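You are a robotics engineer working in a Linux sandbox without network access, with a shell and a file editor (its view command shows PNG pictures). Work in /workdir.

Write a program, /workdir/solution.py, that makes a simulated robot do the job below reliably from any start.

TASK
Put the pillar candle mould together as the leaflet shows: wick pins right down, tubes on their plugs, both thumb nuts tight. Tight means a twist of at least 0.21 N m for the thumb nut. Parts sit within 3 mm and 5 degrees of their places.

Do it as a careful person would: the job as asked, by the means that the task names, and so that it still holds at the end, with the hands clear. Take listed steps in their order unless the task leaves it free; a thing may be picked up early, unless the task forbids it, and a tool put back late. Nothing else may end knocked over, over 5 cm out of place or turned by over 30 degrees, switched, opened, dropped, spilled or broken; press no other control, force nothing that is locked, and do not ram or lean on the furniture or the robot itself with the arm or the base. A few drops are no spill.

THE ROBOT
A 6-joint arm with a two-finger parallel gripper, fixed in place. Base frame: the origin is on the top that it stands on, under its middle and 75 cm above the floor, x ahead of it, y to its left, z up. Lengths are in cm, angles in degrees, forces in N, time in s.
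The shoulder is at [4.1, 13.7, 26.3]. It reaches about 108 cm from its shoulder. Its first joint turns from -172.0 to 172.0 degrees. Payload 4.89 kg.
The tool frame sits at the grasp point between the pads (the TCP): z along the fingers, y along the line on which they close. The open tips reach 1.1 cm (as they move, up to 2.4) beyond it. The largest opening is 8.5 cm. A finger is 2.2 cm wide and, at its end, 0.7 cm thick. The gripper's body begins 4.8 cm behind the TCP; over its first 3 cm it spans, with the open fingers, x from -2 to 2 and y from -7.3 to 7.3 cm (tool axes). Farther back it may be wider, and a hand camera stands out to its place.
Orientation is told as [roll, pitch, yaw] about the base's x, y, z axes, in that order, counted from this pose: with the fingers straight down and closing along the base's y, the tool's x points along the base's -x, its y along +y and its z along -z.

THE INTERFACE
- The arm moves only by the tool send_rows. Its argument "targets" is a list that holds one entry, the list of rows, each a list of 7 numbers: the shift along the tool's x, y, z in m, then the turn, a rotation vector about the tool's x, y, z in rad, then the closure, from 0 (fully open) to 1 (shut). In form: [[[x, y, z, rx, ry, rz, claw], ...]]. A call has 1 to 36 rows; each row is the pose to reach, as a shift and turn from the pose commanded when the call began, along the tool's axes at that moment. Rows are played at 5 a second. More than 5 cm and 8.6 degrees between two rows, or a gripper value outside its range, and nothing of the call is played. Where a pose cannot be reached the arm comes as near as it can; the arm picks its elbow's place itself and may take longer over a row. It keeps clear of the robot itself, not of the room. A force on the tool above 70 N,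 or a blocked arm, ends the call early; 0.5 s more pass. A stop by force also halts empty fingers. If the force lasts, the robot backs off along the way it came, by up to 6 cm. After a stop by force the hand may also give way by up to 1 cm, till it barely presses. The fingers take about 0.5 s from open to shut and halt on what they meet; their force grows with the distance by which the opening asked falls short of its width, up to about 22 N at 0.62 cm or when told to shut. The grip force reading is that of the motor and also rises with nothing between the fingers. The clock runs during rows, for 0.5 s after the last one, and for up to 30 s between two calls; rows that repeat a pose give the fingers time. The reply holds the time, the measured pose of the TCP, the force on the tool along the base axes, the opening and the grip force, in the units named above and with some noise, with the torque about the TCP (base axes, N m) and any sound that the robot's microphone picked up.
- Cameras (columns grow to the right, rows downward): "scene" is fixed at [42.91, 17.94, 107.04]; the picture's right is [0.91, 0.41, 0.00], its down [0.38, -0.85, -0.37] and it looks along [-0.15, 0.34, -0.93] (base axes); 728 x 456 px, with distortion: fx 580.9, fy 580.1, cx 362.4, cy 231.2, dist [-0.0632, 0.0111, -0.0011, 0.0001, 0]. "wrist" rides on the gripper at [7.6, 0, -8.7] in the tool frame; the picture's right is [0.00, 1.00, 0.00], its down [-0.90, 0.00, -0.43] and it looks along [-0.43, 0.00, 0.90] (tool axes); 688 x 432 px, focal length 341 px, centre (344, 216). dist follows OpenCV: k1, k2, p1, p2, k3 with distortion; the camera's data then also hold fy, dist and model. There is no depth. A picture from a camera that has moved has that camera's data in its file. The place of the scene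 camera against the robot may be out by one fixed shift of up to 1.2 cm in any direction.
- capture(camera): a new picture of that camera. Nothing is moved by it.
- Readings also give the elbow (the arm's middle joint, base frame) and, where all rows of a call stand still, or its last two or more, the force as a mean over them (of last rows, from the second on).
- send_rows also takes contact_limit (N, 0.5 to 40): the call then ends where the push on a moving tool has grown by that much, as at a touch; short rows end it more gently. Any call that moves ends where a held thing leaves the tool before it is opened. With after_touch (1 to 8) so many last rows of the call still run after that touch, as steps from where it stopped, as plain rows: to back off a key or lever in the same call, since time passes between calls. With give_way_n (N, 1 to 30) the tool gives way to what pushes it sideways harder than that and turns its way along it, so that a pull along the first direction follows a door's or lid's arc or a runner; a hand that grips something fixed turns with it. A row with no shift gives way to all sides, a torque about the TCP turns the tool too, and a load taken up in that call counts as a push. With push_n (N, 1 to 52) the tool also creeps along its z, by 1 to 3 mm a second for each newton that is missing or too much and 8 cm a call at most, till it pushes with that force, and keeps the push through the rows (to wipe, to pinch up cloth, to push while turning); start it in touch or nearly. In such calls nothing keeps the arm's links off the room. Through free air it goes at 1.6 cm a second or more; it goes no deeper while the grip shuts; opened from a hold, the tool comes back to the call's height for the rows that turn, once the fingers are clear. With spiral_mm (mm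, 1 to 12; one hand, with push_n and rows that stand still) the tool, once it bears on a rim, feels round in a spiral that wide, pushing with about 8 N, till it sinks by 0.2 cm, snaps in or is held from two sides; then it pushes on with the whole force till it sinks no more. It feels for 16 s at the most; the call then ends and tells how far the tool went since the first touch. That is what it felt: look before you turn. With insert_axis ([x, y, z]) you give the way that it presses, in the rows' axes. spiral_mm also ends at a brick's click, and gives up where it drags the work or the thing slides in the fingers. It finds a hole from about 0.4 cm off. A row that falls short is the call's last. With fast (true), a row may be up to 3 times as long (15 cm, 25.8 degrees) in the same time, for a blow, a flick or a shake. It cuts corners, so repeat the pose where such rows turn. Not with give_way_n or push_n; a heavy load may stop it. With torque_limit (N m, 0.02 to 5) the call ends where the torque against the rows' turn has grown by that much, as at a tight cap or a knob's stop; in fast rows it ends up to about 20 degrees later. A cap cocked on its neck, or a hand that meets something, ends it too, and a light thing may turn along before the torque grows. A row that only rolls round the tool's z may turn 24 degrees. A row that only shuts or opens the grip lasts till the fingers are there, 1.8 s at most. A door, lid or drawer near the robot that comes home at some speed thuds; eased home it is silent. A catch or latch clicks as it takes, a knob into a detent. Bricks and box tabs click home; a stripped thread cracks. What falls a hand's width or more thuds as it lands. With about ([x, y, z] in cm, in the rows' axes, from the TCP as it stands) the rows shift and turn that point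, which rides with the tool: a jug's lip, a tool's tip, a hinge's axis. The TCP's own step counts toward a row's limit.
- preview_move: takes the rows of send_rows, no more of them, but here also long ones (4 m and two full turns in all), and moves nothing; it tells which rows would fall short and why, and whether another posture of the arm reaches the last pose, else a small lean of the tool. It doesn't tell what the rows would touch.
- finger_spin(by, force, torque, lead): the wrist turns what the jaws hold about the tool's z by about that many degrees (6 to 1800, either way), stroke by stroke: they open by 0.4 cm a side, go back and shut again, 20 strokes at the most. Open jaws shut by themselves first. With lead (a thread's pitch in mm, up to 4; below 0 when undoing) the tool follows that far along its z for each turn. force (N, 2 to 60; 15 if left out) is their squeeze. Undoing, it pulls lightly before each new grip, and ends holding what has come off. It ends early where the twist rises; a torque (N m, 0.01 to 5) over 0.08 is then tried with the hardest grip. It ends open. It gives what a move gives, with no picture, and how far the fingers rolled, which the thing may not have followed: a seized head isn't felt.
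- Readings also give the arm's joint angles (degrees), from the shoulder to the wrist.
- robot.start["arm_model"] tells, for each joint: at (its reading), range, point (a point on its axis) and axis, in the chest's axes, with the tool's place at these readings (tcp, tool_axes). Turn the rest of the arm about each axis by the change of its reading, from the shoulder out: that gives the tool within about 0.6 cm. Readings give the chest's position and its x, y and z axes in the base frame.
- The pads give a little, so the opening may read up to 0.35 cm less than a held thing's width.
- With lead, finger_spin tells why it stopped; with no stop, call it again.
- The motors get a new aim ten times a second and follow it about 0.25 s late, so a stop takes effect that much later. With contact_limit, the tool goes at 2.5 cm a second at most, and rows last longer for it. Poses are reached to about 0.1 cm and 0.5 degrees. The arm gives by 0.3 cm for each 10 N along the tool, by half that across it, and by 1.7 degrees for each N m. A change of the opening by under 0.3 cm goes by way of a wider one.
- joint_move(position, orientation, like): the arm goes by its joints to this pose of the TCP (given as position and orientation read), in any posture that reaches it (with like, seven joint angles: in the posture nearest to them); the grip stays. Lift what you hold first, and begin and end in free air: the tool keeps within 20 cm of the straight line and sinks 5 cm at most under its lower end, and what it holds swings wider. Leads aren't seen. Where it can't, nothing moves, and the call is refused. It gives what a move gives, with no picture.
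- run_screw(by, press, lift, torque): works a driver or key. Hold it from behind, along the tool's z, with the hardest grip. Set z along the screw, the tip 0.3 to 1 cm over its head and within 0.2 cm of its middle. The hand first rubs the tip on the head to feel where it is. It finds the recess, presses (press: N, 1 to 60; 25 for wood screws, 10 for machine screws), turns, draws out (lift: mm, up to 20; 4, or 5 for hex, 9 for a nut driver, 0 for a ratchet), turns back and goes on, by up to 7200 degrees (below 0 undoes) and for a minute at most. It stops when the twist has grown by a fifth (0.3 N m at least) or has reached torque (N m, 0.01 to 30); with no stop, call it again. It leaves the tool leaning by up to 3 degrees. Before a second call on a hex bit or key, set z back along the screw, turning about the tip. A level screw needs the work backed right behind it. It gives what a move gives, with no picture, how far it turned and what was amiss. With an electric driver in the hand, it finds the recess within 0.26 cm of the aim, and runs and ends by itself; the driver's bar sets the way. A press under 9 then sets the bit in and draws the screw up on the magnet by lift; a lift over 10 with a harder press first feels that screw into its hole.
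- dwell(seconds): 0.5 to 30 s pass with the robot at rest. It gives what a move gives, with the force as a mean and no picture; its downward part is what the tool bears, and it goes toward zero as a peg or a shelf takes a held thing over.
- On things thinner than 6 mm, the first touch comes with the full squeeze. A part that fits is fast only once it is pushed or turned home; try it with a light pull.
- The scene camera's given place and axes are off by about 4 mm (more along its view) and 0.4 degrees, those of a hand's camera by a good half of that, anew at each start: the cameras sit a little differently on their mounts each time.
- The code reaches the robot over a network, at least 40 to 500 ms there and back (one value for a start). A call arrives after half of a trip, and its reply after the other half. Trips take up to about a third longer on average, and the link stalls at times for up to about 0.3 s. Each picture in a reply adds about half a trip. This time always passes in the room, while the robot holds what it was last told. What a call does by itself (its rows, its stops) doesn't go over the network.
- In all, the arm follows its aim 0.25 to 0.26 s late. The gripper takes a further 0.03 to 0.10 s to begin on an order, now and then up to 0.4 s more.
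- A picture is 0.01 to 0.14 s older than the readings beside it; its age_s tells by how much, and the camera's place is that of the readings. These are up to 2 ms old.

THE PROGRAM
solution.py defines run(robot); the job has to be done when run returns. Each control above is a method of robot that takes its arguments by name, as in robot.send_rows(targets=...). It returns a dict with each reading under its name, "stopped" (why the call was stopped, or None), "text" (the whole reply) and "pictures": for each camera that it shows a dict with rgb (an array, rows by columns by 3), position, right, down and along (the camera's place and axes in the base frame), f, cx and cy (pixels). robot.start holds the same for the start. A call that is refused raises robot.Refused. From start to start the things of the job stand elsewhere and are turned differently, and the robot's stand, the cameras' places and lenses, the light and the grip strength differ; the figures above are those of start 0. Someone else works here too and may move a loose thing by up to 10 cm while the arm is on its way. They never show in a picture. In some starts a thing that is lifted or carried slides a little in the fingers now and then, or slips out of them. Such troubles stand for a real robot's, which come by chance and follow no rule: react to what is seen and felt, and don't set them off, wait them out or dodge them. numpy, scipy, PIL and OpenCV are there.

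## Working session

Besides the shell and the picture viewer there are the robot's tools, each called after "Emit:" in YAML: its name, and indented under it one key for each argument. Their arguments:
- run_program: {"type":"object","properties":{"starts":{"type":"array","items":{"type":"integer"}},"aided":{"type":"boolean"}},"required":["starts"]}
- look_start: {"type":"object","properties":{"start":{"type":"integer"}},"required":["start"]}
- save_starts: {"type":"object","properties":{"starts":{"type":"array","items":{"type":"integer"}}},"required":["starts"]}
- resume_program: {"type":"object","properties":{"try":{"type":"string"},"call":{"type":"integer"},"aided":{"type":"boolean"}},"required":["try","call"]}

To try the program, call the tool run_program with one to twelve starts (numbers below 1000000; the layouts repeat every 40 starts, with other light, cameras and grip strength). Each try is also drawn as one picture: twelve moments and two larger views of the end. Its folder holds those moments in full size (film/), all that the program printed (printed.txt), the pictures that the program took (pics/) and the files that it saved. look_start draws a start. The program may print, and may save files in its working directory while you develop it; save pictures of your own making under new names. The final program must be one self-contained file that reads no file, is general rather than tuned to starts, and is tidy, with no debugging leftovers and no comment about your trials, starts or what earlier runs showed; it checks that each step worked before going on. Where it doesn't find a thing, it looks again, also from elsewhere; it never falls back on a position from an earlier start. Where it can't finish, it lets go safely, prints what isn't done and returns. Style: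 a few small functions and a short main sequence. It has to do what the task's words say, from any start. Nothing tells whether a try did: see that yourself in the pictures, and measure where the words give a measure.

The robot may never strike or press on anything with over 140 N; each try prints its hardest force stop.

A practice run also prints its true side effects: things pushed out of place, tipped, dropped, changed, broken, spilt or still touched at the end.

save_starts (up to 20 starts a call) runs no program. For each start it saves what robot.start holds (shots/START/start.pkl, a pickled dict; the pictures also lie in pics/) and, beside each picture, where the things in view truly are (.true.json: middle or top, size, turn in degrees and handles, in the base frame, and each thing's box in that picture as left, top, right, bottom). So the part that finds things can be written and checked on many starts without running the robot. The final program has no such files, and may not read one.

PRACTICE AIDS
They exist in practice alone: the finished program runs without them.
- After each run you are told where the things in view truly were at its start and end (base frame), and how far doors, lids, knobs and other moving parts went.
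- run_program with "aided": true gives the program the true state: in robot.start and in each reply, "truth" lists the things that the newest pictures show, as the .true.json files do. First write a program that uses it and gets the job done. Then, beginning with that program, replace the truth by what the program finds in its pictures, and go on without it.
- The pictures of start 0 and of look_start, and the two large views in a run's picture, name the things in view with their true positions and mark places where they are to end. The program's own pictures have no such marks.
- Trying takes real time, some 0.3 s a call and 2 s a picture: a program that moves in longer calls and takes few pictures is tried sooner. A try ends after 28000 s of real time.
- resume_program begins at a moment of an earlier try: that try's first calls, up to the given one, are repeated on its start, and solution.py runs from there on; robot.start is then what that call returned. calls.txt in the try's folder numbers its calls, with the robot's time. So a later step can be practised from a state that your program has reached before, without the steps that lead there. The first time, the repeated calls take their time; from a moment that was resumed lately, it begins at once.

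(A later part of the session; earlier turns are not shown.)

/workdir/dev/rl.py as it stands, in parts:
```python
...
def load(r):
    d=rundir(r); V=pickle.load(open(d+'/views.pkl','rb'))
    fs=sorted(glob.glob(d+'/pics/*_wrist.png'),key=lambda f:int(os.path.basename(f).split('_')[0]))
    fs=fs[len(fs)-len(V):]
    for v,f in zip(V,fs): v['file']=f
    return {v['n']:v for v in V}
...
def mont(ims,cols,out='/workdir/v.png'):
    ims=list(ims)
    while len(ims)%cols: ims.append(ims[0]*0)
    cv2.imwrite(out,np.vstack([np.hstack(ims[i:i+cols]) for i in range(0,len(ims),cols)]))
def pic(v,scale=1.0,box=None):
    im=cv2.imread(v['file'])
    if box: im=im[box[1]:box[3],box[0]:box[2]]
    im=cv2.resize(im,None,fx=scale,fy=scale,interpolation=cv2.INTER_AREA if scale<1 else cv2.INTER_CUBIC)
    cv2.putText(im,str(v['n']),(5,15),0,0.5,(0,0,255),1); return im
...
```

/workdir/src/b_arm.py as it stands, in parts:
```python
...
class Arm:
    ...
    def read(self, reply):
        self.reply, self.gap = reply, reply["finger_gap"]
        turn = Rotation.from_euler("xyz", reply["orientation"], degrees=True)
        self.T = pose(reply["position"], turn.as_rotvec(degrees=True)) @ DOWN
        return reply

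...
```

```bash
cd /workdir && for s in 7 1 21 5; do echo == $s; grep -A1 "insp plate\|insp nut" runs/017_start$s/log.txt | grep -v "^--" | paste - - | cut -c1-150 | head -8; grep "TRUE plate" runs/017_start$s/log.txt | tail -1; done; for s in 7 1 21 5 0 20 22 36; do grep -h "insp tube\|insp pad" runs/017_start$s/log.txt | sed 's/\[ *-*0\. *-*0\. *-*0\.\]//' | tr -s ' ' | paste -sd' ' | cut -c1-260; done
```

```text
== 7
   insp plate [ 0.04 -0.01 -0.06][-0.12  0.9  -0.3 ] m0.75	* ok plate #193
   insp nut [-0.07 -0.15  0.49][ 0. -0. -0.] m0.53	* BAD nut #212
   insp nut [ 0.01  0.1  -0.04][-0. -0. -0.] m0.12	* BAD nut #244
    TRUE plate [22.9, -49.6, 11.0] y -90.0 t 0 [10.3, 11.6]
== 1
   insp plate [0.01 0.08 0.04][ 3.46  0.13 -0.08] m0.78	* BAD plate #195
   insp plate [ 0.09 -0.    0.03][3.55 0.1  0.05] m0.83	* BAD plate #213
   insp plate [-0.    0.06  0.07][ 2.77  0.17 -0.12] m0.66	* BAD plate #232
   insp plate [-0.01  0.01  0.15][-0.02  0.02  0.02] m0.86	* ok plate #251
   insp nut [ 0.13 -0.08 -0.12][ 0.  0. -0.] m0.15	* BAD nut #272
    TRUE plate [18.9, 51.2, 11.1] y -135.0 t 3 [10.3, 11.9]
== 21
   insp plate [-0.1  -0.09  0.01][-3.72 -0.02 -0.34] m0.82	* BAD plate #209
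   insp plate [-0.08  0.02  0.11][ 2.82 -0.03 -0.17] m0.72	* BAD plate #224
   insp plate [-0.06 -0.01  0.06][-3.02 -0.1  -0.3 ] m0.75	* BAD plate #240
   insp plate [-0.    0.04  0.07][ 3.   -0.13 -0.01] m0.67	* BAD plate #255
   insp plate [ 0.02 -0.04  0.11][0.11 0.25 0.05] m0.85	* ok plate #270
   insp nut [-0.03 -0.08  0.01][-0.  0.  0.] m0.60	* ok nut #298
   insp nut [-0.02 -0.04  0.64][-0.  0. -0.] m0.57	* BAD nut #339
    TRUE plate [18.8, 51.0, 11.2] y 44.0 t 2 [10.2, 12.2]
== 5
   insp plate [ 0.02  0.07 -0.01][ 2.78 -0.04  0.23] m0.62	* BAD plate #193
   insp plate [-0.13 -0.06  0.05][-0.81 -0.1  -0.28] m0.63	* ok plate #217
   insp nut [0.06 0.04 0.54][-0.  0. -0.] m0.37	* BAD nut #245
    TRUE plate [22.9, -49.4, 11.0] y 89.0 t 0 [10.3, 11.6]
 insp pad [0.04 0.06 0.05][ 0.51 -0.02 0.09] m0.88  insp tube [-0.1 -0. -0.01] m0.58  insp tube [-0.01 -0.03 0.01] m0.67  insp tube [ 0.05 -0.03 0.02] m0.85
 insp pad [0.05 0.01 0.03][ 0.33 -0.12 -0.31] m0.91  insp tube [-0.04 -0. 0.06] m0.87  insp tube [-0.06 0.05 0.11] m0.92  insp tube [-0.04 0.01 0.08] m0.82
 insp pad [-0.1 -0.05 0.07][-0. 0.02 -0.2 ] m0.90  insp tube [-0.01 -0.04 0.08] m0.85  insp tube [-0.03 0.03 0.08] m0.82  insp tube [ 0.03 -0.07 0.09] m0.85
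 insp pad [-0.03 0.07 -0.08][ 0.18 -0.15 0.22] m0.86  insp tube [ 0.04 0.04 -0.09] m0.65  insp tube [ 0.02 -0.01 -0.06] m0.72  insp tube [-0.06 0.04 -0.04] m0.80
 insp pad [ 0.04 -0.04 0.01][ 0.35 -0.14 -0.03] m0.89  insp tube [-0.03 -0.01 0.02] m0.68  insp tube [0.05 0. 0.01] m0.65  insp tube [ 0.13 -0.09 0.12] m0.13
 insp pad [-0.04 -0.01 -0.01][ 0.11 -0.05 0.33] m0.90  insp tube [0.02 0.01 0.04] m0.72  insp tube [0.04 0. 0.04] m0.90
 insp pad [-0.03 0.09 -0.02][ 0.35 -0. 0.07] m0.86
 insp pad [ 0. -0.04 -0.08][ 0.03 -0.33 -0.04] m0.88  insp tube [ 0.03 0.08 -0.1 ] m0.57  insp tube [ 0.08 0.01 -0.09] m0.57  insp tube [0.01 0.01 0.06] m0.82
```

```bash
cd /workdir && ./lg 017_start21 322 339 250
```

```text
  #322 settle<pick 772.9 [19.43, 66.79, 2.68] [-0.1, 0.0, 0.1] F [0.5, 0.2, 0.6] Tq [0.01, 0.01, 0.01] gap 4.19
  #323 shut_on<pick 774.9 [19.43, 66.8, 2.69] [-0.1, 0.0, 0.1] F [-0.1, -0.1, -0.2] Tq [-0.01, 0.0, -0.02] gap 2.91 mF[0.16, 0.07, 0.01]
    TRUE nut [19.4, 66.8, 0.9] y 149.0 t 0 [0.0, 1.7]
  #324 follow<pick 776.3 [19.35, 66.77, 5.68] [-0.1, 0.0, 0.1] F [0.0, -0.1, -0.2] Tq [0.02, 0.04, -0.01] gap 2.91 mF[0.02, 0.04, -0.33]
    TRUE nut [19.3, 66.8, 3.8] y 149.0 t 0 [3.0, 4.7]
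   inhand nut [-0.03 -0.   -2.72][ 0.  0. -0.] d0.03 #325
* picked nut [-0.03 -0.   -2.72][ 0.  0. -0.] #325
  #326 follow<travel 779.4 [26.02, 58.43, 17.54] [0.1, 0.0, -0.9] F [0.4, -0.1, -0.1] Tq [0.01, 0.04, 0.05] gap 2.91 mF[0.41, -0.38, -0.43]
    TRUE nut [26.0, 58.4, 15.7] y 148.0 t 0 [14.8, 16.5]
   inhand nut [-0.04 -0.01 -2.7 ][ 0. -0. -0.] d0.02 #327
  #328 feel 781.5 [26.33, 58.12, 15.48] [0.1, 0.0, -0.4] F [-0.3, 0.6, -0.5] Tq [-0.01, 0.0, 0.03] gap 2.91
    TRUE nut [26.3, 58.1, 13.6] y 148.0 t 0 [12.8, 14.5]
  #329 settle 782.6 [26.25, 58.3, 15.49] [0.1, 0.0, -0.4] F [0.0, -0.6, -0.2] Tq [-0.02, 0.0, -0.01] gap 2.91
    TRUE nut [26.2, 58.3, 13.6] y 148.0 t 0 [12.8, 14.5]
  #330 creep<lower_on 787.2 [26.18, 58.31, 14.38] [-0.1, 0.2, -0.3] F [-3.3, -3.5, 3.9] Tq [-0.11, 0.05, 0.04] gap 2.91 mF[-2.13, -0.98, 1.87]
    TRUE plate [18.8, 51.1, 11.2] y 45.0 t 2 [10.2, 12.2]
    TRUE nut [26.1, 58.3, 12.5] y 148.0 t 1 [11.7, 13.4]
  #331 creep<lower_on 790.0 [26.18, 58.31, 14.38] [-0.1, 0.2, -0.3] F [-3.1, -2.4, 3.4] Tq [-0.13, 0.07, 0.01] gap 2.91 mF[-3.49, -2.09, 3.29]
    TRUE nut [26.1, 58.3, 12.5] y 149.0 t 1 [11.7, 13.4]
* left 0.98
  #332 set_gap<run_down 792.0 [26.18, 58.31, 14.4] [-0.2, 0.2, -0.3] F [-0.3, 0.1, 0.4] Tq [0.01, 0.04, 0.01] gap 4.21 mF[0.14, 0.04, 0.12]
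    TRUE plate [18.8, 51.0, 11.2] y 45.0 t 2 [10.2, 12.3]
    TRUE nut [26.1, 58.3, 12.4] y 148.0 t 0 [11.5, 13.2]
  #333 feel<spin<run_down 793.2 [26.25, 58.3, 15.08] [0.1, -0.2, -0.3] F [0.8, 0.9, 0.1] Tq [0.01, 0.02, -0.02] gap 4.21
    TRUE plate [18.8, 51.0, 11.3] y 45.0 t 2 [10.1, 12.4]
  #334 settle<spin<run_down 794.2 [26.18, 58.28, 15.27] [0.1, -0.2, -0.3] F [0.1, 0.1, -0.6] Tq [0.05, -0.06, -0.01] gap 4.21
  #335 spin<run_down 846.1 [26.13, 58.28, 15.13] [0.2, -0.7, 40.0] F [0.8, -0.3, 1.1] Tq [0.0, -0.02, -0.02] gap 4.37 mF[0.07, -0.04, -0.1] fingers rolled: 546.0 strokes: 6 stopped: the twist at the wrist rose to the torque asked for
    TRUE pad [18.8, 51.1, 2.9] y 44.0 t 0 [2.2, 3.5]
    TRUE plate [18.8, 51.0, 11.2] y 44.0 t 2 [10.2, 12.2]
    TRUE tube [18.8, 51.1, 6.6] y 144.0 t 0 [2.8, 10.3]
    TRUE pin [19.0, 51.1, 6.1] y 85.0 t 3 [0.6, 11.6]
    TRUE tube [14.4, 46.7, 6.6] y 78.0 t 1 [2.8, 10.4]
    TRUE nut [11.6, 44.0, 11.6] y -163.0 t 0 [10.7, 12.5]
    TRUE nut [26.1, 58.3, 12.2] y -42.0 t 0 [11.4, 13.1]
* spin 546 h0.79 T
  #336 set_gap<let_go 847.5 [26.13, 58.28, 15.13] [0.2, -0.7, 40.0] F [-0.5, 0.0, 0.2] Tq [0.0, -0.02, 0.01] gap 4.13 mF[-0.06, 0.07, 0.14]
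  #337 follow<let_go 848.7 [26.01, 58.21, 16.94] [0.2, -0.7, 40.0] F [-1.1, -0.8, 0.3] Tq [0.03, 0.0, 0.02] gap 4.13 mF[-0.12, -0.19, 0.31]
  #338 follow<travel<look_at 852.9 [22.58, 54.72, 19.54] [-0.2, 14.9, -5.5] F [0.4, -0.3, 0.0] Tq [0.02, 0.0, -0.02] gap 8.49 mF[0.22, 0.04, 0.09]
```

```bash
cd /workdir && ./lg 017_start1 183 196 200 | grep -v "TRUE pin\|TRUE nut"; echo; ./lg 017_start1 244 272 200 | grep -v "TRUE pin" | cut -c1-170
```

```text
  #183 shut_on<pick 371.7 [-0.83, 27.42, 2.85] [0.0, 6.4, 157.5] F [0.1, -0.8, 0.2] Tq [0.07, -0.01, 0.0] gap 5.4 mF[-0.29, 0.03, 2.84]
    TRUE plate [-0.7, 27.4, 1.9] y 157.0 t 0 [1.2, 2.6]
  #184 follow<pick 373.9 [-0.84, 27.44, 5.72] [-0.2, 6.4, 157.4] F [0.6, -0.7, -1.2] Tq [0.0, 0.01, -0.01] gap 5.4 mF[0.24, -0.2, -0.81]
    TRUE plate [-0.7, 27.4, 4.8] y 157.0 t 0 [4.1, 5.5]
   inhand plate [ 0.01  0.01 -1.55][-0.32 -6.9   0.22] d0.08 #185
* picked plate [ 0.01  0.01 -1.55][-0.32 -6.9   0.22] #185
  #186 follow<travel 378.8 [18.84, 51.23, 15.9] [0.5, 7.1, -135.1] F [0.4, 0.6, -0.5] Tq [0.0, -0.02, 0.0] gap 5.4 mF[0.25, 0.13, -0.67]
    TRUE plate [19.0, 51.4, 15.0] y -135.0 t 1 [14.1, 15.8]
    TRUE plate [19.0, 51.3, 15.0] y -135.0 t 1 [14.1, 15.8]
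   inhand plate [-0.02 -0.   -1.56][-0.89 -6.72  0.11] d0.03 #187
  #188 feel 380.9 [18.71, 50.91, 14.49] [1.0, 6.8, -135.1] F [-0.1, -0.5, -0.9] Tq [0.0, -0.01, 0.04] gap 5.4
    TRUE plate [18.8, 51.0, 13.6] y -135.0 t 1 [12.8, 14.4]
  #189 settle 381.9 [18.8, 51.1, 14.29] [0.7, 6.4, -135.1] F [-0.1, -0.2, -0.9] Tq [0.02, 0.03, 0.0] gap 5.4
    TRUE plate [18.9, 51.2, 13.3] y -135.0 t 1 [12.6, 14.0]
  #190 creep<lower_on 389.6 [18.78, 51.11, 11.92] [0.7, 6.3, -135.1] F [-0.2, -0.6, 0.8] Tq [0.01, 0.02, -0.01] gap 5.4 mF[-0.08, 0.11, -0.01]
    TRUE plate [18.9, 51.2, 11.0] y -135.0 t 1 [10.3, 11.7]
  #191 creep<lower_on 391.1 [18.78, 51.11, 11.91] [0.6, 6.3, -135.1] F [-1.0, -0.2, 3.6] Tq [0.02, 0.09, 0.0] gap 5.4 mF[-0.01, -0.31, 2.38]
* left 0.06
  #192 set_gap<let_go 392.7 [18.77, 51.11, 11.82] [0.6, 6.4, -135.1] F [-0.2, 0.2, -0.4] Tq [0.06, 0.0, 0.01] gap 6.65 mF[-0.11, -0.15, 0.54]
    TRUE plate [18.9, 51.2, 11.0] y -135.0 t 0 [10.3, 11.6]
  #193 follow<let_go 394.2 [18.71, 51.15, 16.85] [0.6, 6.3, -135.1] F [0.3, -0.4, 0.5] Tq [0.0, -0.02, 0.01] gap 6.65 mF[0.0, -0.19, -0.02]
  #194 follow<travel<look_at 398.1 [19.01, 51.15, 19.58] [-0.3, 15.2, 175.3] F [0.0, 0.1, 0.3] Tq [0.01, 0.03, -0.02] gap 8.54 mF[-0.2, 0.15, -0.13]
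   insp base [ 0.   -0.01  0.  ][ 0.    0.   -0.04] m0.41
   insp plate [0.01 0.08 0.04][ 3.46  0.13 -0.08] m0.78
* BAD plate #195

  #244 settle 484.4 [18.9, 51.23, 14.19] [3.7, 0.9, -135.0] F [0.1, 0.0, -0.1] Tq [0.01, 0.02, 0.01] gap 5.41
    TRUE plate [19.0, 51.2, 13.3] y -135.0 t 3 [12.4, 14.2]
  #245 settle 485.5 [18.92, 51.24, 14.37] [3.7, 0.9, -135.0] F [0.4, -0.1, 0.0] Tq [-0.01, -0.01, 0.03] gap 5.41
    TRUE plate [19.0, 51.2, 13.5] y -135.0 t 3 [12.5, 14.4]
  #246 creep<lower_on 493.3 [18.89, 51.25, 11.97] [3.5, 0.4, -135.0] F [0.2, -0.2, 2.8] Tq [-0.08, 0.17, -0.01] gap 5.41 mF[0.14, 0.0, 0.09]
    TRUE plate [18.9, 51.2, 11.1] y -135.0 t 3 [10.3, 11.9]
  #247 creep<lower_on 495.0 [18.87, 51.25, 11.99] [3.5, 0.5, -135.0] F [0.1, -0.1, 0.7] Tq [-0.04, 0.1, 0.0] gap 5.41 mF[0.47, 0.28, 1.58]
* left 0.19
  #248 set_gap<let_go 496.6 [18.85, 51.23, 11.87] [3.5, 0.5, -135.0] F [0.7, 0.6, -0.1] Tq [0.0, 0.0, 0.0] gap 6.6 mF[-0.03, -0.03, 0.16]
  #249 follow<let_go 498.1 [18.95, 51.17, 17.09] [3.5, 0.5, -135.0] F [0.0, -0.1, -0.8] Tq [0.0, 0.0, 0.0] gap 6.6 mF[-0.2, -0.37, 0.67]
  #250 follow<travel<look_at 502.3 [18.91, 51.21, 19.4] [0.0, 15.3, 175.1] F [-0.1, 0.4, -0.1] Tq [-0.02, -0.02, -0.03] gap 8.51 mF[-0.43, -0.05, -0.01]
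   insp base [0.   0.01 0.  ][-0.   -0.    0.02] m0.41
   insp plate [-0.01  0.01  0.15][-0.02  0.02  0.02] m0.86
* ok plate #251
   grasp nut (14.48 62.54 -0.00 y0.0 t0.0) in part (0.00 0.00 2.69 y-165.0 t0.0) room 9.0 clear 2.31
  #253 follow<locate 506.2 [14.45, 62.43, 10.14] [0.0, -0.2, -165.2] F [1.2, -0.6, -0.3] Tq [0.02, 0.0, -0.02] gap 8.51 mF[0.22, 0.42, -0.37]
   saw nut(14.56 62.57 -0.00 y0.0 t0.0)
   grasp nut (14.56 62.57 -0.00 y0.0 t0.0) in part (0.00 0.00 2.69 y-165.0 t0.0) room 9.0 clear 2.29
  #256 follow<pick 508.5 [14.58, 62.65, 5.17] [0.0, -0.2, -164.8] F [-0.1, -0.2, -0.1] Tq [-0.01, -0.03, 0.02] gap 4.14 mF[0.17, 0.06, -0.31]
  #257 feel<pick 510.6 [14.52, 62.6, 2.8] [0.1, 0.3, -164.8] F [0.2, 0.1, 0.4] Tq [0.02, 0.01, 0.02] gap 4.14
  #258 shut_on<pick 512.5 [14.53, 62.6, 2.81] [0.1, 0.3, -164.8] F [0.3, 0.8, 0.2] Tq [-0.01, 0.05, -0.01] gap 2.78 mF[-0.08, -0.04, -0.09]
    TRUE nut [14.5, 62.6, 0.9] y 127.0 t 0 [0.0, 1.7]
  #259 follow<pick 514.0 [14.51, 62.58, 5.87] [0.1, 0.3, -164.8] F [0.5, 0.1, -0.3] Tq [0.01, -0.02, -0.03] gap 2.78 mF[-0.07, 0.03, -0.01]
    TRUE nut [14.5, 62.6, 3.9] y 127.0 t 0 [3.1, 4.8]
   inhand nut [-0.02  0.01 -2.77][-0.   -0.31 -0.  ] d0.05 #260
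* picked nut [-0.02  0.01 -2.77][-0.   -0.31 -0.  ] #260
  #261 follow<travel 518.0 [11.65, 44.03, 17.66] [-0.1, 0.2, -165.3] F [-0.4, 0.0, 0.4] Tq [0.04, 0.02, 0.04] gap 2.78 mF[0.15, -0.33, -0.3]
    TRUE nut [11.7, 44.0, 15.7] y 126.0 t 1 [14.9, 16.6]
   inhand nut [-0.04  0.   -2.75][ 0.   -0.32  0.  ] d0.03 #262
  #263 feel 520.4 [11.7, 43.87, 15.41] [0.0, 0.2, -164.8] F [0.1, -1.1, -0.4] Tq [0.0, 0.0, 0.0] gap 2.78
    TRUE nut [11.7, 43.9, 13.5] y 127.0 t 1 [12.6, 14.3]
  #264 settle 521.4 [11.6, 43.87, 15.54] [0.0, 0.2, -164.8] F [-0.7, 0.1, -0.5] Tq [-0.01, 0.03, 0.01] gap 2.78
    TRUE nut [11.6, 43.8, 13.6] y 127.0 t 1 [12.7, 14.5]
  #265 settle 522.5 [11.69, 43.87, 15.56] [0.0, 0.2, -164.8] F [0.2, 0.1, 0.1] Tq [0.0, -0.03, 0.01] gap 2.78
    TRUE nut [11.7, 43.9, 13.6] y 127.0 t 1 [12.7, 14.5]
  #266 settle 523.5 [11.67, 43.98, 15.52] [0.0, 0.2, -164.8] F [0.2, 0.0, -0.6] Tq [-0.03, -0.04, 0.05] gap 2.78
    TRUE nut [11.7, 44.0, 13.6] y 127.0 t 1 [12.7, 14.4]
  #267 creep<lower_on 528.2 [11.72, 44.0, 14.32] [0.0, 0.2, -164.8] F [-0.3, -1.3, 3.4] Tq [-0.04, 0.0, -0.01] gap 2.74 mF[0.05, -0.43, 1.88]
    TRUE pad [18.9, 51.2, 2.9] y -135.0 t 0 [2.2, 3.5]
    TRUE tube [18.8, 51.2, 6.6] y 46.0 t 0 [2.8, 10.3]
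    TRUE tube [23.2, 55.6, 6.6] y -12.0 t 0 [2.8, 10.3]
    TRUE nut [11.7, 44.0, 12.4] y 127.0 t 0 [11.5, 13.2]
    TRUE base [18.9, 51.2, 6.2] y 45.0 t 0 [0.0, 12.4]
  #268 creep<lower_on 530.8 [11.72, 44.0, 14.32] [0.0, 0.2, -164.8] F [-0.7, -0.6, 3.0] Tq [-0.08, 0.01, 0.04] gap 2.74 mF[-0.37, -0.88, 3.83]
* left 0.87
  #269 set_gap<let_go 532.5 [11.72, 44.0, 14.22] [0.0, 0.2, -164.8] F [0.2, 0.4, 0.4] Tq [0.0, 0.02, 0.03] gap 4.22 mF[0.07, 0.06, 0.46]
  #270 follow<let_go 533.7 [11.49, 43.92, 16.91] [0.0, 0.2, -164.8] F [-0.1, -0.1, -0.1] Tq [-0.01, 0.0, 0.0] gap 4.22 mF[0.05, -0.28, 0.32]
  #271 follow<travel<look_at 537.3 [15.46, 47.57, 19.43] [0.0, 15.1, 175.3] F [-0.3, -0.1, 0.6] Tq [0.01, 0.04, 0.01] gap 8.49 mF[0.0, 0.15, 0.09]
```

```bash
cd /workdir && ./lg 017_start21 264 299 200 | grep "TRUE plate\|TRUE nut\|spin\|creep\|set_gap" | cut -c1-170
```

```text
    TRUE plate [18.9, 51.2, 13.5] y 45.0 t 2 [12.6, 14.3]
  #265 creep<lower_on 540.2 [19.01, 51.19, 11.84] [2.2, -0.1, 44.7] F [-0.3, 0.2, 2.2] Tq [0.09, -0.15, 0.01] gap 5.41 mF[-0.03, -0.08, 0.03]
    TRUE plate [19.0, 51.2, 11.0] y 45.0 t 2 [10.3, 11.8]
  #266 creep<lower_on 541.6 [19.01, 51.19, 11.84] [2.2, -0.1, 44.7] F [0.5, -0.3, 2.4] Tq [0.06, -0.15, 0.01] gap 5.41 mF[-0.08, 0.12, 2.18]
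  #267 set_gap<let_go 543.2 [19.0, 51.18, 11.82] [2.3, 0.4, 44.7] F [-0.2, 0.4, 0.2] Tq [0.0, 0.01, 0.01] gap 6.65 mF[-0.09, 0.12, 0.26]
    TRUE nut [5.8, 55.4, 3.9] y -8.0 t 0 [3.0, 4.7]
    TRUE nut [11.7, 44.1, 15.6] y -9.0 t 0 [14.7, 16.4]
    TRUE nut [11.7, 44.0, 13.5] y -9.0 t 1 [12.6, 14.4]
  #284 creep<lower_on 570.7 [11.73, 43.97, 14.22] [0.3, 0.0, 74.6] F [-1.0, -1.2, 3.6] Tq [-0.04, -0.06, 0.0] gap 2.98 mF[-0.18, -0.99, 1.88]
    TRUE nut [11.7, 44.0, 12.4] y -8.0 t 0 [11.5, 13.2]
  #285 creep<lower_on 573.3 [11.73, 43.97, 14.22] [0.3, 0.0, 74.6] F [-0.2, -1.8, 3.8] Tq [-0.02, -0.03, 0.02] gap 2.98 mF[-0.45, -0.96, 3.41]
  #286 set_gap<run_down 574.9 [11.72, 43.98, 14.01] [0.3, 0.0, 74.6] F [-0.2, 0.1, -0.4] Tq [0.04, 0.01, 0.01] gap 4.23 mF[0.24, -0.14, 0.5]
  #287 feel<spin<run_down 576.5 [11.71, 44.08, 15.21] [0.3, 0.0, 74.6] F [0.2, -0.8, 0.5] Tq [0.02, 0.02, 0.0] gap 4.23
  #288 settle<spin<run_down 577.5 [11.6, 44.02, 15.3] [0.3, 0.0, 74.6] F [0.8, 1.1, 0.4] Tq [0.01, 0.0, 0.0] gap 4.23
  #289 settle<spin<run_down 578.5 [11.69, 44.02, 15.26] [0.3, 0.0, 74.6] F [-0.1, -0.4, 0.7] Tq [0.01, 0.02, -0.03] gap 4.23
  #290 spin<run_down 639.6 [11.71, 43.88, 14.89] [0.0, 0.5, -86.0] F [-0.2, 0.1, 0.4] Tq [0.02, 0.0, -0.03] gap 4.45 mF[-0.07, -0.03, 0.05] fingers rolled: 1060.0 strokes
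    TRUE nut [11.7, 43.9, 12.0] y 12.0 t 0 [11.2, 12.9]
* spin 1060 h0.59 
  #291 feel<spin<run_down 641.1 [11.66, 43.97, 14.9] [0.2, 0.1, -86.0] F [-0.3, 0.0, 0.2] Tq [0.0, -0.01, -0.03] gap 4.2
  #292 spin<run_down 710.1 [11.7, 43.75, 14.48] [0.4, -0.3, -85.8] F [0.1, -1.3, -0.3] Tq [0.0, 0.01, -0.02] gap 4.43 mF[-0.28, -0.05, -0.17] fingers rolled: 1080.0 strok
    TRUE nut [11.7, 43.8, 11.7] y 14.0 t 0 [10.8, 12.5]
* spin 1080 h0.21 
  #293 feel<spin<run_down 711.6 [11.68, 44.04, 14.5] [-0.3, 0.0, -85.8] F [0.8, -1.1, 0.4] Tq [0.01, 0.01, 0.0] gap 4.27
  #294 spin<run_down 735.8 [11.57, 43.95, 14.38] [-0.3, -0.3, -21.5] F [-0.4, 0.1, 0.2] Tq [0.0, 0.03, 0.01] gap 4.47 mF[0.14, -0.25, 0.11] fingers rolled: 176.0 strokes:
    TRUE plate [18.7, 51.1, 11.3] y 45.0 t 3 [10.1, 12.6]
    TRUE nut [11.6, 43.9, 11.6] y -163.0 t 0 [10.7, 12.4]
* spin 176 h0.15 
  #295 set_gap<let_go 737.1 [11.57, 43.95, 14.38] [-0.3, -0.3, -21.5] F [0.1, 0.4, 0.3] Tq [0.0, 0.01, 0.0] gap 4.16 mF[-0.32, 0.06, 0.01]
```

```bash
cd /workdir && ls runs/017_start20 | head; for s in 20 0 22; do echo == $s; grep -n "left the tool" runs/017_start$s/log.txt | cut -c1-200; done; ./lg 017_start20 150 175 170 | grep -v "TRUE pin\|TRUE nut\|can_follow" | head -30
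```

```text
calls.txt
film
film.png
log.txt
moves.pkl
pics
printed.txt
solution.py
views.pkl
== 20
283:  #150 follow<travel<insert 307.7 [57.12, -18.0, 23.05] [0.0, 0.3, 110.0] F [-0.3, -0.4, -0.7] Tq [-0.02, -0.01, 0.01] gap 0.0 heard: thud stopped in row 14: the held thing left the tool; the comm
== 0
288:  #153 follow<travel<insert 340.8 [23.65, 55.57, 23.23] [0.0, -0.2, 59.7] F [-0.1, -0.2, 0.0] Tq [-0.05, 0.01, -0.02] gap 0.01 mF[0.38, -0.7, -0.25] heard: thud stopped in row 18: the held thing l
== 22
150:  #78 follow<travel<insert 173.2 [29.97, -82.13, 27.07] [0.0, 0.2, -160.1] F [0.2, -0.9, 2.4] Tq [-0.04, -0.06, 0.01] gap 0.04 stopped in row 8: the held thing left the tool; the commanded pose is
  #150 follow<travel 307.7 [57.12, -18.0, 23.05] [0.0, 0.3, 110.0] F [-0.3, -0.4, -0.7] Tq [-0.02, -0.01, 0.01] gap 0.0 heard: thud stopped in row 14: the held thing left
    TRUE tube [68.9, -27.4, 2.1] y 67.0 t 90 [-0.8, 5.0]
  #151 set_gap<let_go 309.4 [57.14, -18.01, 23.08] [0.0, 0.3, 110.0] F [0.1, 0.3, 0.6] Tq [0.01, 0.01, -0.02] gap 5.27 mF[-0.02, -0.02, 0.03]
  #152 follow<let_go 310.6 [57.14, -18.01, 23.09] [0.0, 0.3, 110.0] F [0.8, -0.2, -0.1] Tq [-0.03, 0.06, -0.03] gap 5.27 mF[-0.35, 0.01, 0.11]
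  #153 follow<travel<look_at 313.3 [57.33, -18.88, 21.23] [-0.3, 15.0, 99.9] F [-0.2, 0.1, 0.0] Tq [-0.04, -0.02, -0.01] gap 8.54 mF[-0.12, -0.26, 0.08]
   saw tube(82.34 -20.87 0.00 y-0.0 t0.0) nut(74.23 -24.09 -0.00 y0.0 t0.0) nut(57.33 -6.51 0.00 y-0.0 t0.0)
   grasp tube (68.74 -30.90 0.00 y-0.0 t0.0) in part (0.00 0.00 5.94 y105.0 t0.0) room 5.5 clear 4.41
  #156 follow<locate 317.1 [68.47, -30.96, 13.38] [0.2, 0.0, 104.8] F [-0.5, 0.0, -0.3] Tq [-0.01, 0.0, 0.03] gap 8.54 mF[0.4, -0.27, -0.49]
   saw block(76.39 -37.27 -0.00 y54.8 t0.0) tube(82.35 -20.82 0.00 y-0.0 t0.0) nut(74.18 -24.08 -0.00 y0.0 t0.0)
   grasp tube (82.35 -20.82 0.00 y-0.0 t0.0) in part (0.00 0.00 5.94 y105.0 t0.0) room 8.0 clear 4.59
  #159 follow<locate 320.8 [82.55, -20.71, 13.46] [0.2, 0.0, 104.8] F [0.7, 0.5, 0.3] Tq [0.01, 0.0, 0.03] gap 8.54 mF[0.23, -0.09, -0.4]
   saw tube(82.26 -20.87 0.00 y-0.0 t0.0) nut(74.19 -24.11 -0.00 y0.0 t0.0)
   grasp tube (82.26 -20.87 0.00 y-0.0 t0.0) in part (0.00 0.00 5.94 y105.0 t0.0) room 8.0 clear 4.51
  #162 follow<pick 322.9 [82.26, -20.73, 10.8] [-0.2, 0.3, 105.3] F [-0.7, 0.7, -0.5] Tq [-0.02, 0.01, 0.01] gap 5.29 mF[0.09, -0.15, -0.13]
  #163 feel<pick 325.8 [82.22, -20.92, 6.01] [0.0, -0.2, 105.0] F [-0.3, 0.2, -0.9] Tq [-0.02, 0.06, 0.01] gap 5.29
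  #164 shut_on<pick 327.6 [82.23, -20.92, 6.02] [0.0, -0.2, 105.0] F [-0.4, 0.1, 1.0] Tq [0.02, 0.01, 0.01] gap 4.11 mF[-0.15, -0.03, 0.16]
    TRUE tube [82.2, -20.9, 3.8] y 158.0 t 0 [0.0, 7.5]
  #165 follow<pick 328.9 [82.12, -20.86, 8.99] [0.0, -0.2, 105.0] F [0.4, -0.4, -0.1] Tq [-0.01, -0.01, 0.0] gap 4.11 mF[0.02, -0.39, -0.37]
    TRUE tube [82.1, -20.9, 6.7] y 158.0 t 0 [3.0, 10.5]
   inhand tube [ 0.04  0.   -6.03][-0.    0.24  0.  ] d0.03 #166
* picked tube [ 0.04  0.   -6.03][-0.    0.24  0.  ] #166
  #167 follow<travel 333.7 [51.37, -12.01, 23.31] [0.0, -0.5, 119.9] F [0.3, 0.1, -0.9] Tq [-0.02, -0.02, -0.02] gap 4.11 mF[-0.27, -0.19, -0.34]
    TRUE tube [51.4, -12.0, 21.1] y 173.0 t 0 [17.3, 24.8]
   inhand tube [ 0.05  0.   -6.04][ 0.    0.27 -0.  ] d0.02 #168
  #169 feel 340.2 [51.27, -11.96, 9.75] [-0.3, -0.2, 120.4] F [0.2, 0.4, -1.4] Tq [0.01, -0.01, -0.01] gap 4.11
    TRUE tube [51.3, -12.0, 7.5] y 173.0 t 0 [3.7, 11.3]
  #170 settle 341.2 [51.22, -11.87, 10.01] [0.4, -0.1, 119.8] F [0.6, -0.3, -1.6] Tq [0.03, -0.01, 0.0] gap 4.11
    TRUE tube [51.2, -11.9, 7.7] y 173.0 t 0 [4.0, 11.5]
  #171 settle 342.1 [51.32, -11.9, 9.97] [0.0, -0.5, 120.4] F [-0.4, 0.2, 0.1] Tq [0.0, -0.02, 0.01] gap 4.11
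    TRUE tube [51.3, -11.9, 7.7] y 173.0 t 0 [3.9, 11.5]
```

```bash
cd /workdir && ./lg 017_start0 146 160 170 | grep -v "TRUE pin\|TRUE nut\|can_follow" | head -30; echo; tail -42 runs/017_start22/log.txt | grep -v "TRUE tube\|TRUE nut\|can_follow" | cut -c1-170 | head -24
```

```text
   grasp tube (33.67 80.53 0.00 y-0.0 t0.0) in part (0.00 0.00 5.94 y90.0 t0.0) room 6.3 clear 2.48
  #147 follow<pick 328.4 [33.79, 80.6, 10.57] [-0.2, 0.1, 89.9] F [0.5, -0.4, 0.4] Tq [0.0, 0.0, -0.04] gap 5.32 mF[0.08, -0.04, -0.37]
  #148 feel<pick 331.3 [33.64, 80.68, 6.18] [0.1, -0.3, 89.9] F [0.1, 0.5, -0.4] Tq [0.0, -0.01, 0.02] gap 5.32
  #149 settle<pick 332.4 [33.65, 80.44, 5.99] [0.1, -0.3, 89.9] F [-0.4, 0.1, 0.0] Tq [0.02, -0.03, 0.01] gap 5.32
  #150 shut_on<pick 334.6 [33.65, 80.44, 5.98] [0.1, -0.3, 89.9] F [0.4, -0.5, 0.3] Tq [0.02, -0.01, 0.0] gap 4.02 mF[-0.2, 0.08, 0.19]
    TRUE tube [33.6, 80.6, 3.8] y 75.0 t 0 [0.0, 7.5]
  #151 follow<pick 336.1 [33.64, 80.48, 9.0] [0.1, -0.3, 89.9] F [-0.6, 0.6, 0.2] Tq [-0.01, 0.0, -0.05] gap 4.02 mF[0.42, 0.27, -0.63]
    TRUE tube [33.7, 80.6, 6.8] y 75.0 t 0 [3.0, 10.5]
   inhand tube [ 0.1   0.01 -6.  ][-0.    0.35  0.  ] d0.04 #152
* picked tube [ 0.1   0.01 -6.  ][-0.    0.35  0.  ] #152
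  #153 follow<travel 340.8 [23.65, 55.57, 23.23] [0.0, -0.2, 59.7] F [-0.1, -0.2, 0.0] Tq [-0.05, 0.01, -0.02] gap 0.01 mF[0.38, -0.7, -0.25] heard: thud stopped in row 1
    TRUE tube [33.4, 69.4, 2.1] y 135.0 t 90 [-0.3, 4.5]
  #154 set_gap<let_go 342.8 [23.65, 55.57, 23.22] [0.0, -0.2, 59.7] F [0.4, 0.3, 0.6] Tq [-0.04, 0.0, -0.02] gap 5.27 mF[-0.3, 0.08, 0.09]
  #155 follow<let_go 344.1 [23.65, 55.57, 23.22] [0.0, -0.2, 59.7] F [0.1, -0.4, -0.2] Tq [0.0, -0.03, 0.03] gap 5.27 mF[-0.04, 0.02, -0.12]
  #156 follow<travel<look_at 348.0 [21.19, 53.38, 19.47] [-0.1, 14.8, 94.6] F [-0.3, -0.6, -0.2] Tq [-0.02, 0.01, 0.02] gap 8.53 mF[0.26, 0.14, -0.02]
   insp base [-0.01  0.01  0.  ][ 0.   -0.   -0.06] m0.94
   insp tube [ 0.13 -0.09  0.12][ 0.  0. -0.] m0.13
* BAD tube #157
   grasp tube (23.36 55.56 2.80 y44.7 t0.0) in part (-0.00 -0.00 5.94 y15.0 t0.0) room 32.5 clear 2.27
  #159 follow<pick 352.9 [23.26, 55.68, 13.57] [0.1, 0.2, 59.8] F [-0.2, -0.2, -0.1] Tq [-0.03, -0.02, 0.0] gap 5.32 mF[0.07, -0.09, -0.46]
  #160 feel<pick 356.0 [23.45, 55.4, 8.81] [-0.2, -0.2, 59.8] F [-0.4, -0.3, 0.0] Tq [0.03, 0.0, 0.02] gap 5.32

  #91 follow<pick<fit_part 193.8 [25.25, -83.28, 12.45] [-0.3, 0.0, -159.6] F [-0.2, -0.1, 0.7] Tq [0.0, -0.04, 0.02] gap 0.4 mF[0.2, -0.2, 0.02]
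    TRUE pin [25.3, -83.3, 9.0] y -100.0 t 0 [3.5, 14.5]
    TRUE block [30.2, -84.0, 1.3] y -100.0 t 0 [0.0, 2.6]
  #92 look<see_in_hand<pick taken
   inhand pin [-0.03  0.   -8.9 ][ 0. -0.  0.] d0.00 #92
* picked pin [-0.03  0.   -8.9 ][ 0. -0.  0.] #92
  #93 follow<travel<insert 199.1 [22.81, -49.46, 26.7] [0.2, -0.4, -165.4] F [0.4, 0.2, -0.3] Tq [-0.05, 0.01, 0.02] gap 0.4 mF[-0.01, 0.35, -0.24]
    TRUE pin [22.9, -49.5, 23.3] y -106.0 t 0 [17.8, 28.8]
  #94 look<see_in_hand<insert taken
   inhand pin [-0.03  0.   -8.9 ][ 0. -0.  0.] d0.00 #94
  #95 feel<insert<fit_part 206.2 [23.06, -49.62, 12.85] [0.1, 0.0, -165.1] F [0.0, -0.2, -0.4] Tq [0.02, 0.0, 0.0] gap 0.4
    TRUE pin [23.1, -49.6, 9.4] y -105.0 t 0 [3.9, 14.9]
  #96 settle<insert<fit_part 207.3 [22.74, -49.6, 12.78] [0.1, 0.0, -165.1] F [-0.2, 0.1, -0.2] Tq [-0.01, 0.01, 0.0] gap 0.4
    TRUE pin [22.8, -49.6, 9.4] y -105.0 t 0 [3.9, 14.9]
  #97 creep<lower_on<insert 214.1 [22.75, -49.66, 9.51] [0.0, 0.0, -165.1] F [-0.3, 0.4, 5.4] Tq [0.1, 0.0, -0.03] gap 0.4 mF[0.07, 0.2, 0.94]
    TRUE pin [22.8, -49.7, 6.1] y -105.0 t 0 [0.6, 11.6]
  #98 creep<lower_on<insert 215.4 [22.72, -49.62, 9.51] [0.1, 0.0, -165.1] F [0.4, 1.1, 5.7] Tq [0.06, 0.01, 0.01] gap 0.4 mF[-0.04, 0.52, 4.79]
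    TRUE pin [22.8, -49.6, 6.1] y -105.0 t 0 [0.6, 11.6]
* left 0.01
  #99 set_gap<let_go<fit_part 218.0 [22.72, -49.61, 9.51] [0.1, 0.0, -165.1] F [0.1, 1.0, 0.4] Tq [0.01, -0.01, -0.01] gap 1.6 mF[0.07, 0.03, 0.1]
  #100 follow<let_go<fit_part 219.6 [22.63, -49.59, 16.83] [0.1, 0.0, -165.1] F [-0.2, -0.4, -0.3] Tq [-0.03, 0.03, 0.0] gap 1.6 mF[-0.04, 0.05, 0.7]
  #101 follow<travel<look_at 222.9 [22.93, -49.47, 19.49] [0.1, 15.3, -140.0] F [-1.2, 1.1, -0.2] Tq [0.04, 0.03, 0.01] gap 8.52 mF[0.05, -0.26, -0.01]
  #102 look<look_at<inspect taken
   insp base [ 0.   -0.01  0.  ][ 0.   -0.    0.04] m0.97
```

```bash
cd /workdir && python - <<'E'
exec(open('dev/rl.py').read().split("if __name__")[0])
for r in ('017_start20','017_start0','017_start22'):
    V=load(r); print(r,[(n,v['by'][:6]) for n,v in V.items() if any(t['tilt']>20 and t['name'] in('tube','pin') for t in v['truth'])])
E
grep "TRUE pin" runs/017_start22/log.txt | grep -v " t [0-3] "; ./lg 017_start22 74 78 170 | grep -v "TRUE tube\|TRUE nut"
```

```text
017_start20 [(154, 'look_a'), (157, 'find_a'), (160, 'find_a'), (166, 'see_in'), (168, 'see_in'), (178, 'look_a'), (181, 'find_a'), (183, 'look_a'), (185, 'look_a'), (187, 'look_a'), (189, 'look_a'), (191, 'look_a'), (193, 'look_a'), (195, 'look_a'), (197, 'look_a'), (201, 'look_a'), (203, 'look_a'), (205, 'look_a'), (207, 'look_a'), (209, 'look_a'), (211, 'look_a'), (213, 'look_a'), (215, 'look_a'), (217, 'look_a'), (221, 'look_a'), (223, 'look_a'), (225, 'look_a'), (227, 'look_a'), (229, 'look_a'), (231, 'look_a'), (233, 'look_a'), (235, 'look_a'), (237, 'look_a'), (241, 'look_a'), (243, 'look_a'), (245, 'look_a'), (247, 'look_a'), (249, 'look_a'), (251, 'look_a'), (253, 'look_a'), (255, 'look_a'), (257, 'look_a'), (261, 'look_a'), (263, 'look_a'), (265,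 'look_a'), (267, 'look_a'), (269, 'look_a'), (271, 'look_a'), (273, 'look_a'), (275, 'look_a'), (277, 'look_a'), (281, 'look_a'), (283, 'look_a'), (285, 'look_a'), (287, 'look_a'), (289, 'look_a'), (291, 'look_a'), (293, 'look_a'), (295, 'look_a'), (297, 'look_a'), (301, 'look_a')]
017_start0 [(157, 'look_a'), (166, 'look_a'), (169, 'find_a'), (171, 'look_a'), (173, 'look_a'), (175, 'look_a'), (177, 'look_a'), (179, 'look_a'), (181, 'look_a'), (183, 'look_a'), (185, 'look_a'), (189, 'look_a'), (191, 'look_a'), (193, 'look_a'), (195, 'look_a'), (197, 'look_a'), (199, 'look_a'), (201, 'look_a'), (203, 'look_a'), (205, 'look_a'), (209, 'look_a'), (211, 'look_a'), (213, 'look_a'), (215, 'look_a'), (217, 'look_a'), (219, 'look_a'), (221, 'look_a'), (223, 'look_a'), (225, 'look_a'), (229, 'look_a'), (231, 'look_a'), (233, 'look_a'), (235, 'look_a'), (237, 'look_a'), (239, 'look_a'), (241, 'look_a'), (243, 'look_a'), (245, 'look_a'), (249, 'look_a')]
017_start22 [(82, 'look_a'), (85, 'find_a'), (92, 'see_in'), (94, 'see_in'), (102, 'look_a')]
    TRUE pin [32.6, -90.7, 0.2] y -132.0 t 90 [0.0, 0.4]
  #74 settle<pick 166.1 [30.36, -84.06, 9.4] [0.0, -0.1, -159.5] F [-0.1, -0.7, -0.6] Tq [-0.02, 0.01, 0.03] gap 1.64
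  #75 shut_on<pick 168.8 [30.36, -84.06, 9.4] [0.0, -0.1, -159.5] F [0.9, -1.1, 0.1] Tq [-0.04, 0.02, 0.01] gap 0.41 mF[0.1, -0.04, 0.09]
  #76 follow<pick 170.4 [30.28, -84.11, 12.4] [0.0, -0.1, -159.5] F [0.9, 0.9, -0.5] Tq [-0.04, -0.03, 0.02] gap 0.41 mF[0.18, -0.31, -0.05]
    TRUE pin [25.3, -83.2, 6.1] y -100.0 t 0 [0.6, 11.6]
    TRUE pin [30.1, -84.2, 9.1] y -100.0 t 1 [3.6, 14.6]
    TRUE block [30.2, -84.1, 1.3] y -100.0 t 0 [0.0, 2.6]
   inhand pin [ 0.03  0.   -8.8 ][0.  0.1 0. ] d0.00 #77
* picked pin [ 0.03  0.   -8.8 ][0.  0.1 0. ] #77
  #78 follow<travel 173.2 [29.97, -82.13, 27.07] [0.0, 0.2, -160.1] F [0.2, -0.9, 2.4] Tq [-0.04, -0.06, 0.01] gap 0.04 stopped in row 8: the held thing left the tool
```

```bash
cd /workdir && python - <<'E'
exec(open('dev/rl.py').read().split("if __name__")[0])
A=load('017_start20');B=load('017_start0');C=load('017_start22')
mont([pic(A[157]),pic(A[185]),pic(B[169]),pic(B[173]),pic(C[82]),pic(C[85])],2)
E
```

```text
(no output)
```

View /workdir/v.png

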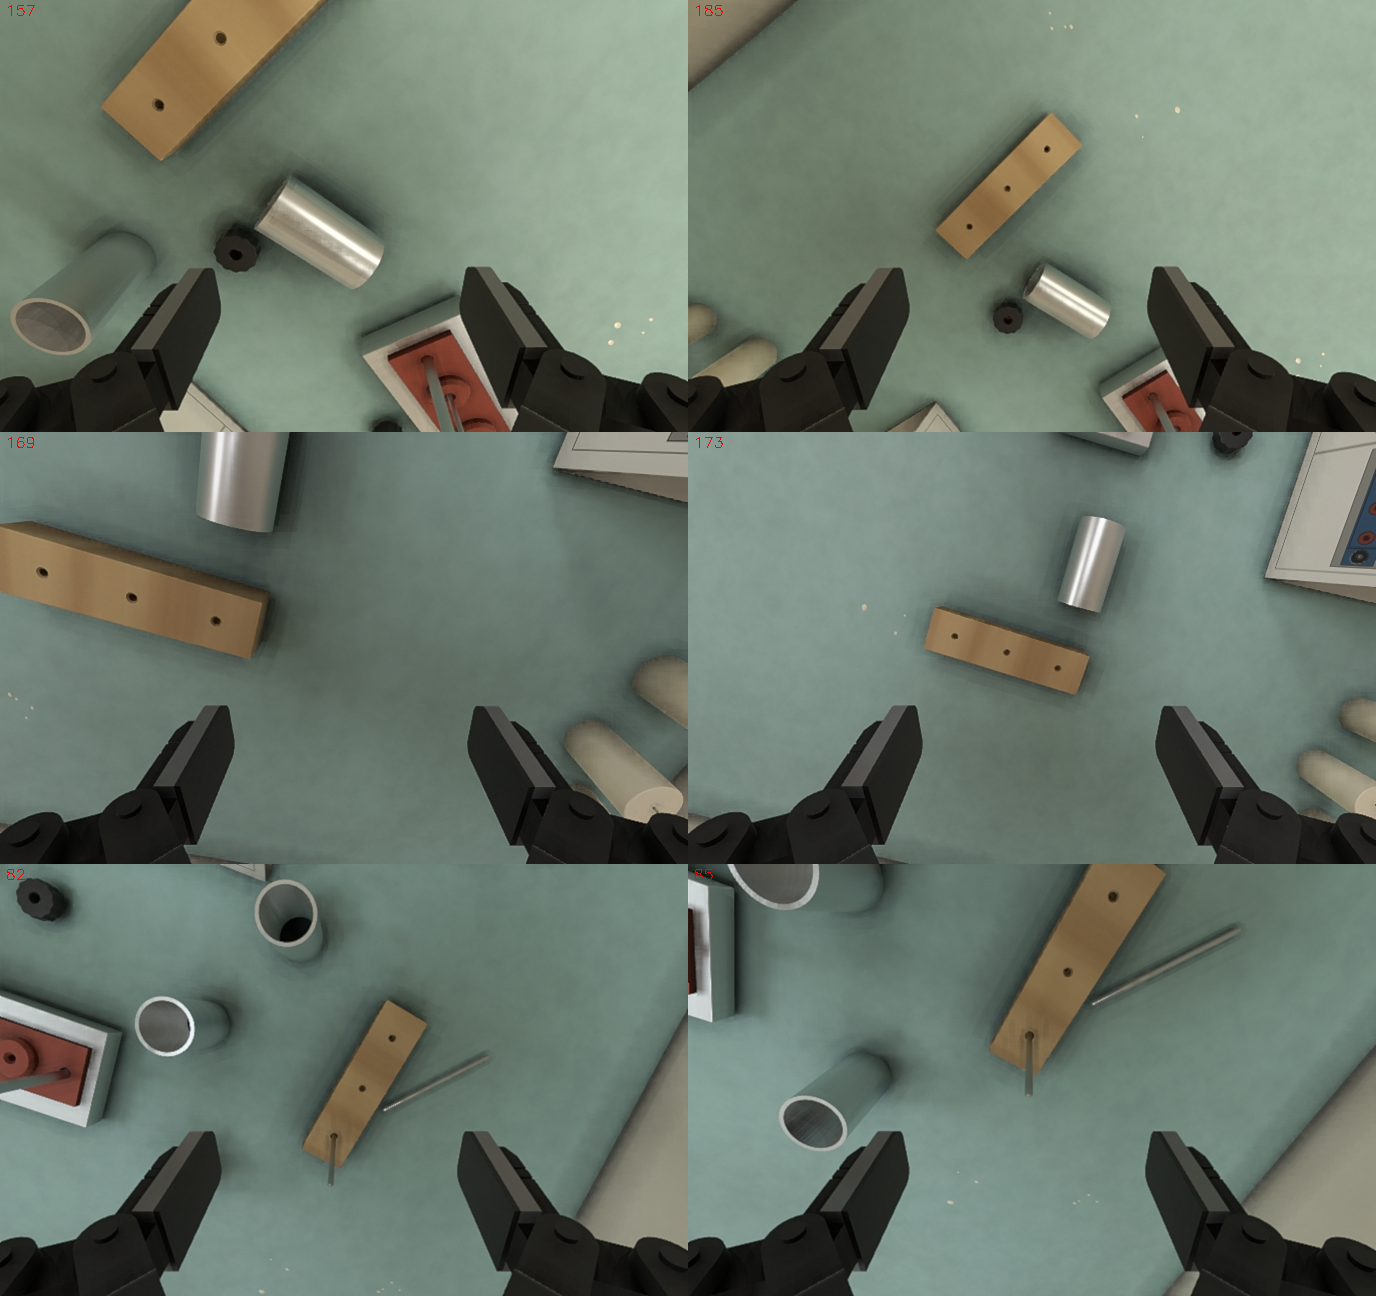

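```bash
cd /workdir && grep "fall short" runs/017_start36/log.txt | head -60 | sed 's/.*choose_grasp<[a-z_]*//' | cut -c1-230 | sort | uniq -c | sort -rn | head -5; grep "TRUE plate\|TRUE rest" runs/017_start36/log.txt; grep "grasp plate" runs/*_start36/log.txt | cut -c1-200;  grep -o "plate([^)]*)" runs/017_start36/log.txt | tail -3; echo; grep "spin\|TRUE nut\|TRUE plate" runs/016_start17/log.txt | sed 's/F \[.*gap//' | cut -c1-200 | head -30
```

```text
      3  would fall short: row 5, 6, 7, 8, 9 (row 5: the arm would meet the robot's body; short by 3.6 cm and 0.0 degrees; no clear posture reaches the last pose from here; it does with the tool turned by [-4.0, 12.0, 8.0] degrees about t
      3  would fall short: row 5, 6, 7, 8, 9 (row 5: the arm would meet the robot's body; short by 3.2 cm and 0.0 degrees; no clear posture reaches the last pose from here; it does with the tool turned by [-3.0, 13.0, 6.0] degrees about t
      3  would fall short: row 5, 6, 7, 8, 9 (row 5: the arm would meet the robot's body; short by 3.0 cm and 0.0 degrees; no clear posture reaches the last pose from here; it does with the tool turned by [-3.0, 14.0, 5.0] degrees about t
      2  would fall short: row 7, 8, 9, 10, 11 (row 7: the arm would meet the robot's body; short by 3.5 cm and 0.0 degrees; no clear posture reaches the last pose from here; it does with the tool turned by [-4.0, 12.0, 8.0] degrees about
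      2  would fall short: row 7, 8, 9, 10, 11 (row 7: the arm would meet the robot's body; short by 3.2 cm and 0.0 degrees; no clear posture reaches the last pose from here; it does with the tool turned by [-3.0, 13.0, 6.0] degrees about
    TRUE plate [20.9, -13.4, 1.6] y -82.0 t 12 [0.0, 3.2]
    TRUE rest [30.8, -24.4, 0.6] y -90.0 t 0 [0.0, 1.2]
plate(21.04 -13.47 1.02 y98.1 t12.9)

    TRUE plate [27.8, -49.6, 11.0] y 90.0 t 0 [10.3, 11.6]
    TRUE nut [27.8, -39.4, 12.4] y 81.0 t 0 [11.5, 13.2]
    TRUE nut [43.6, -73.7, 0.9] y 169.0 t 0 [0.0, 1.7]
    TRUE nut [27.8, -39.4, 12.0] y 118.0 t 0 [11.2, 12.9]
    TRUE plate [27.8, -49.5, 11.0] y 90.0 t 0 [10.3, 11.6]
    TRUE nut [27.8, -39.3, 11.7] y 108.0 t 0 [10.8, 12.5]
    TRUE plate [25.9, -49.1, 12.2] y 80.0 t 9 [9.6, 14.9]
    TRUE nut [27.8, -39.3, 11.5] y -116.0 t 0 [10.6, 12.3]
```

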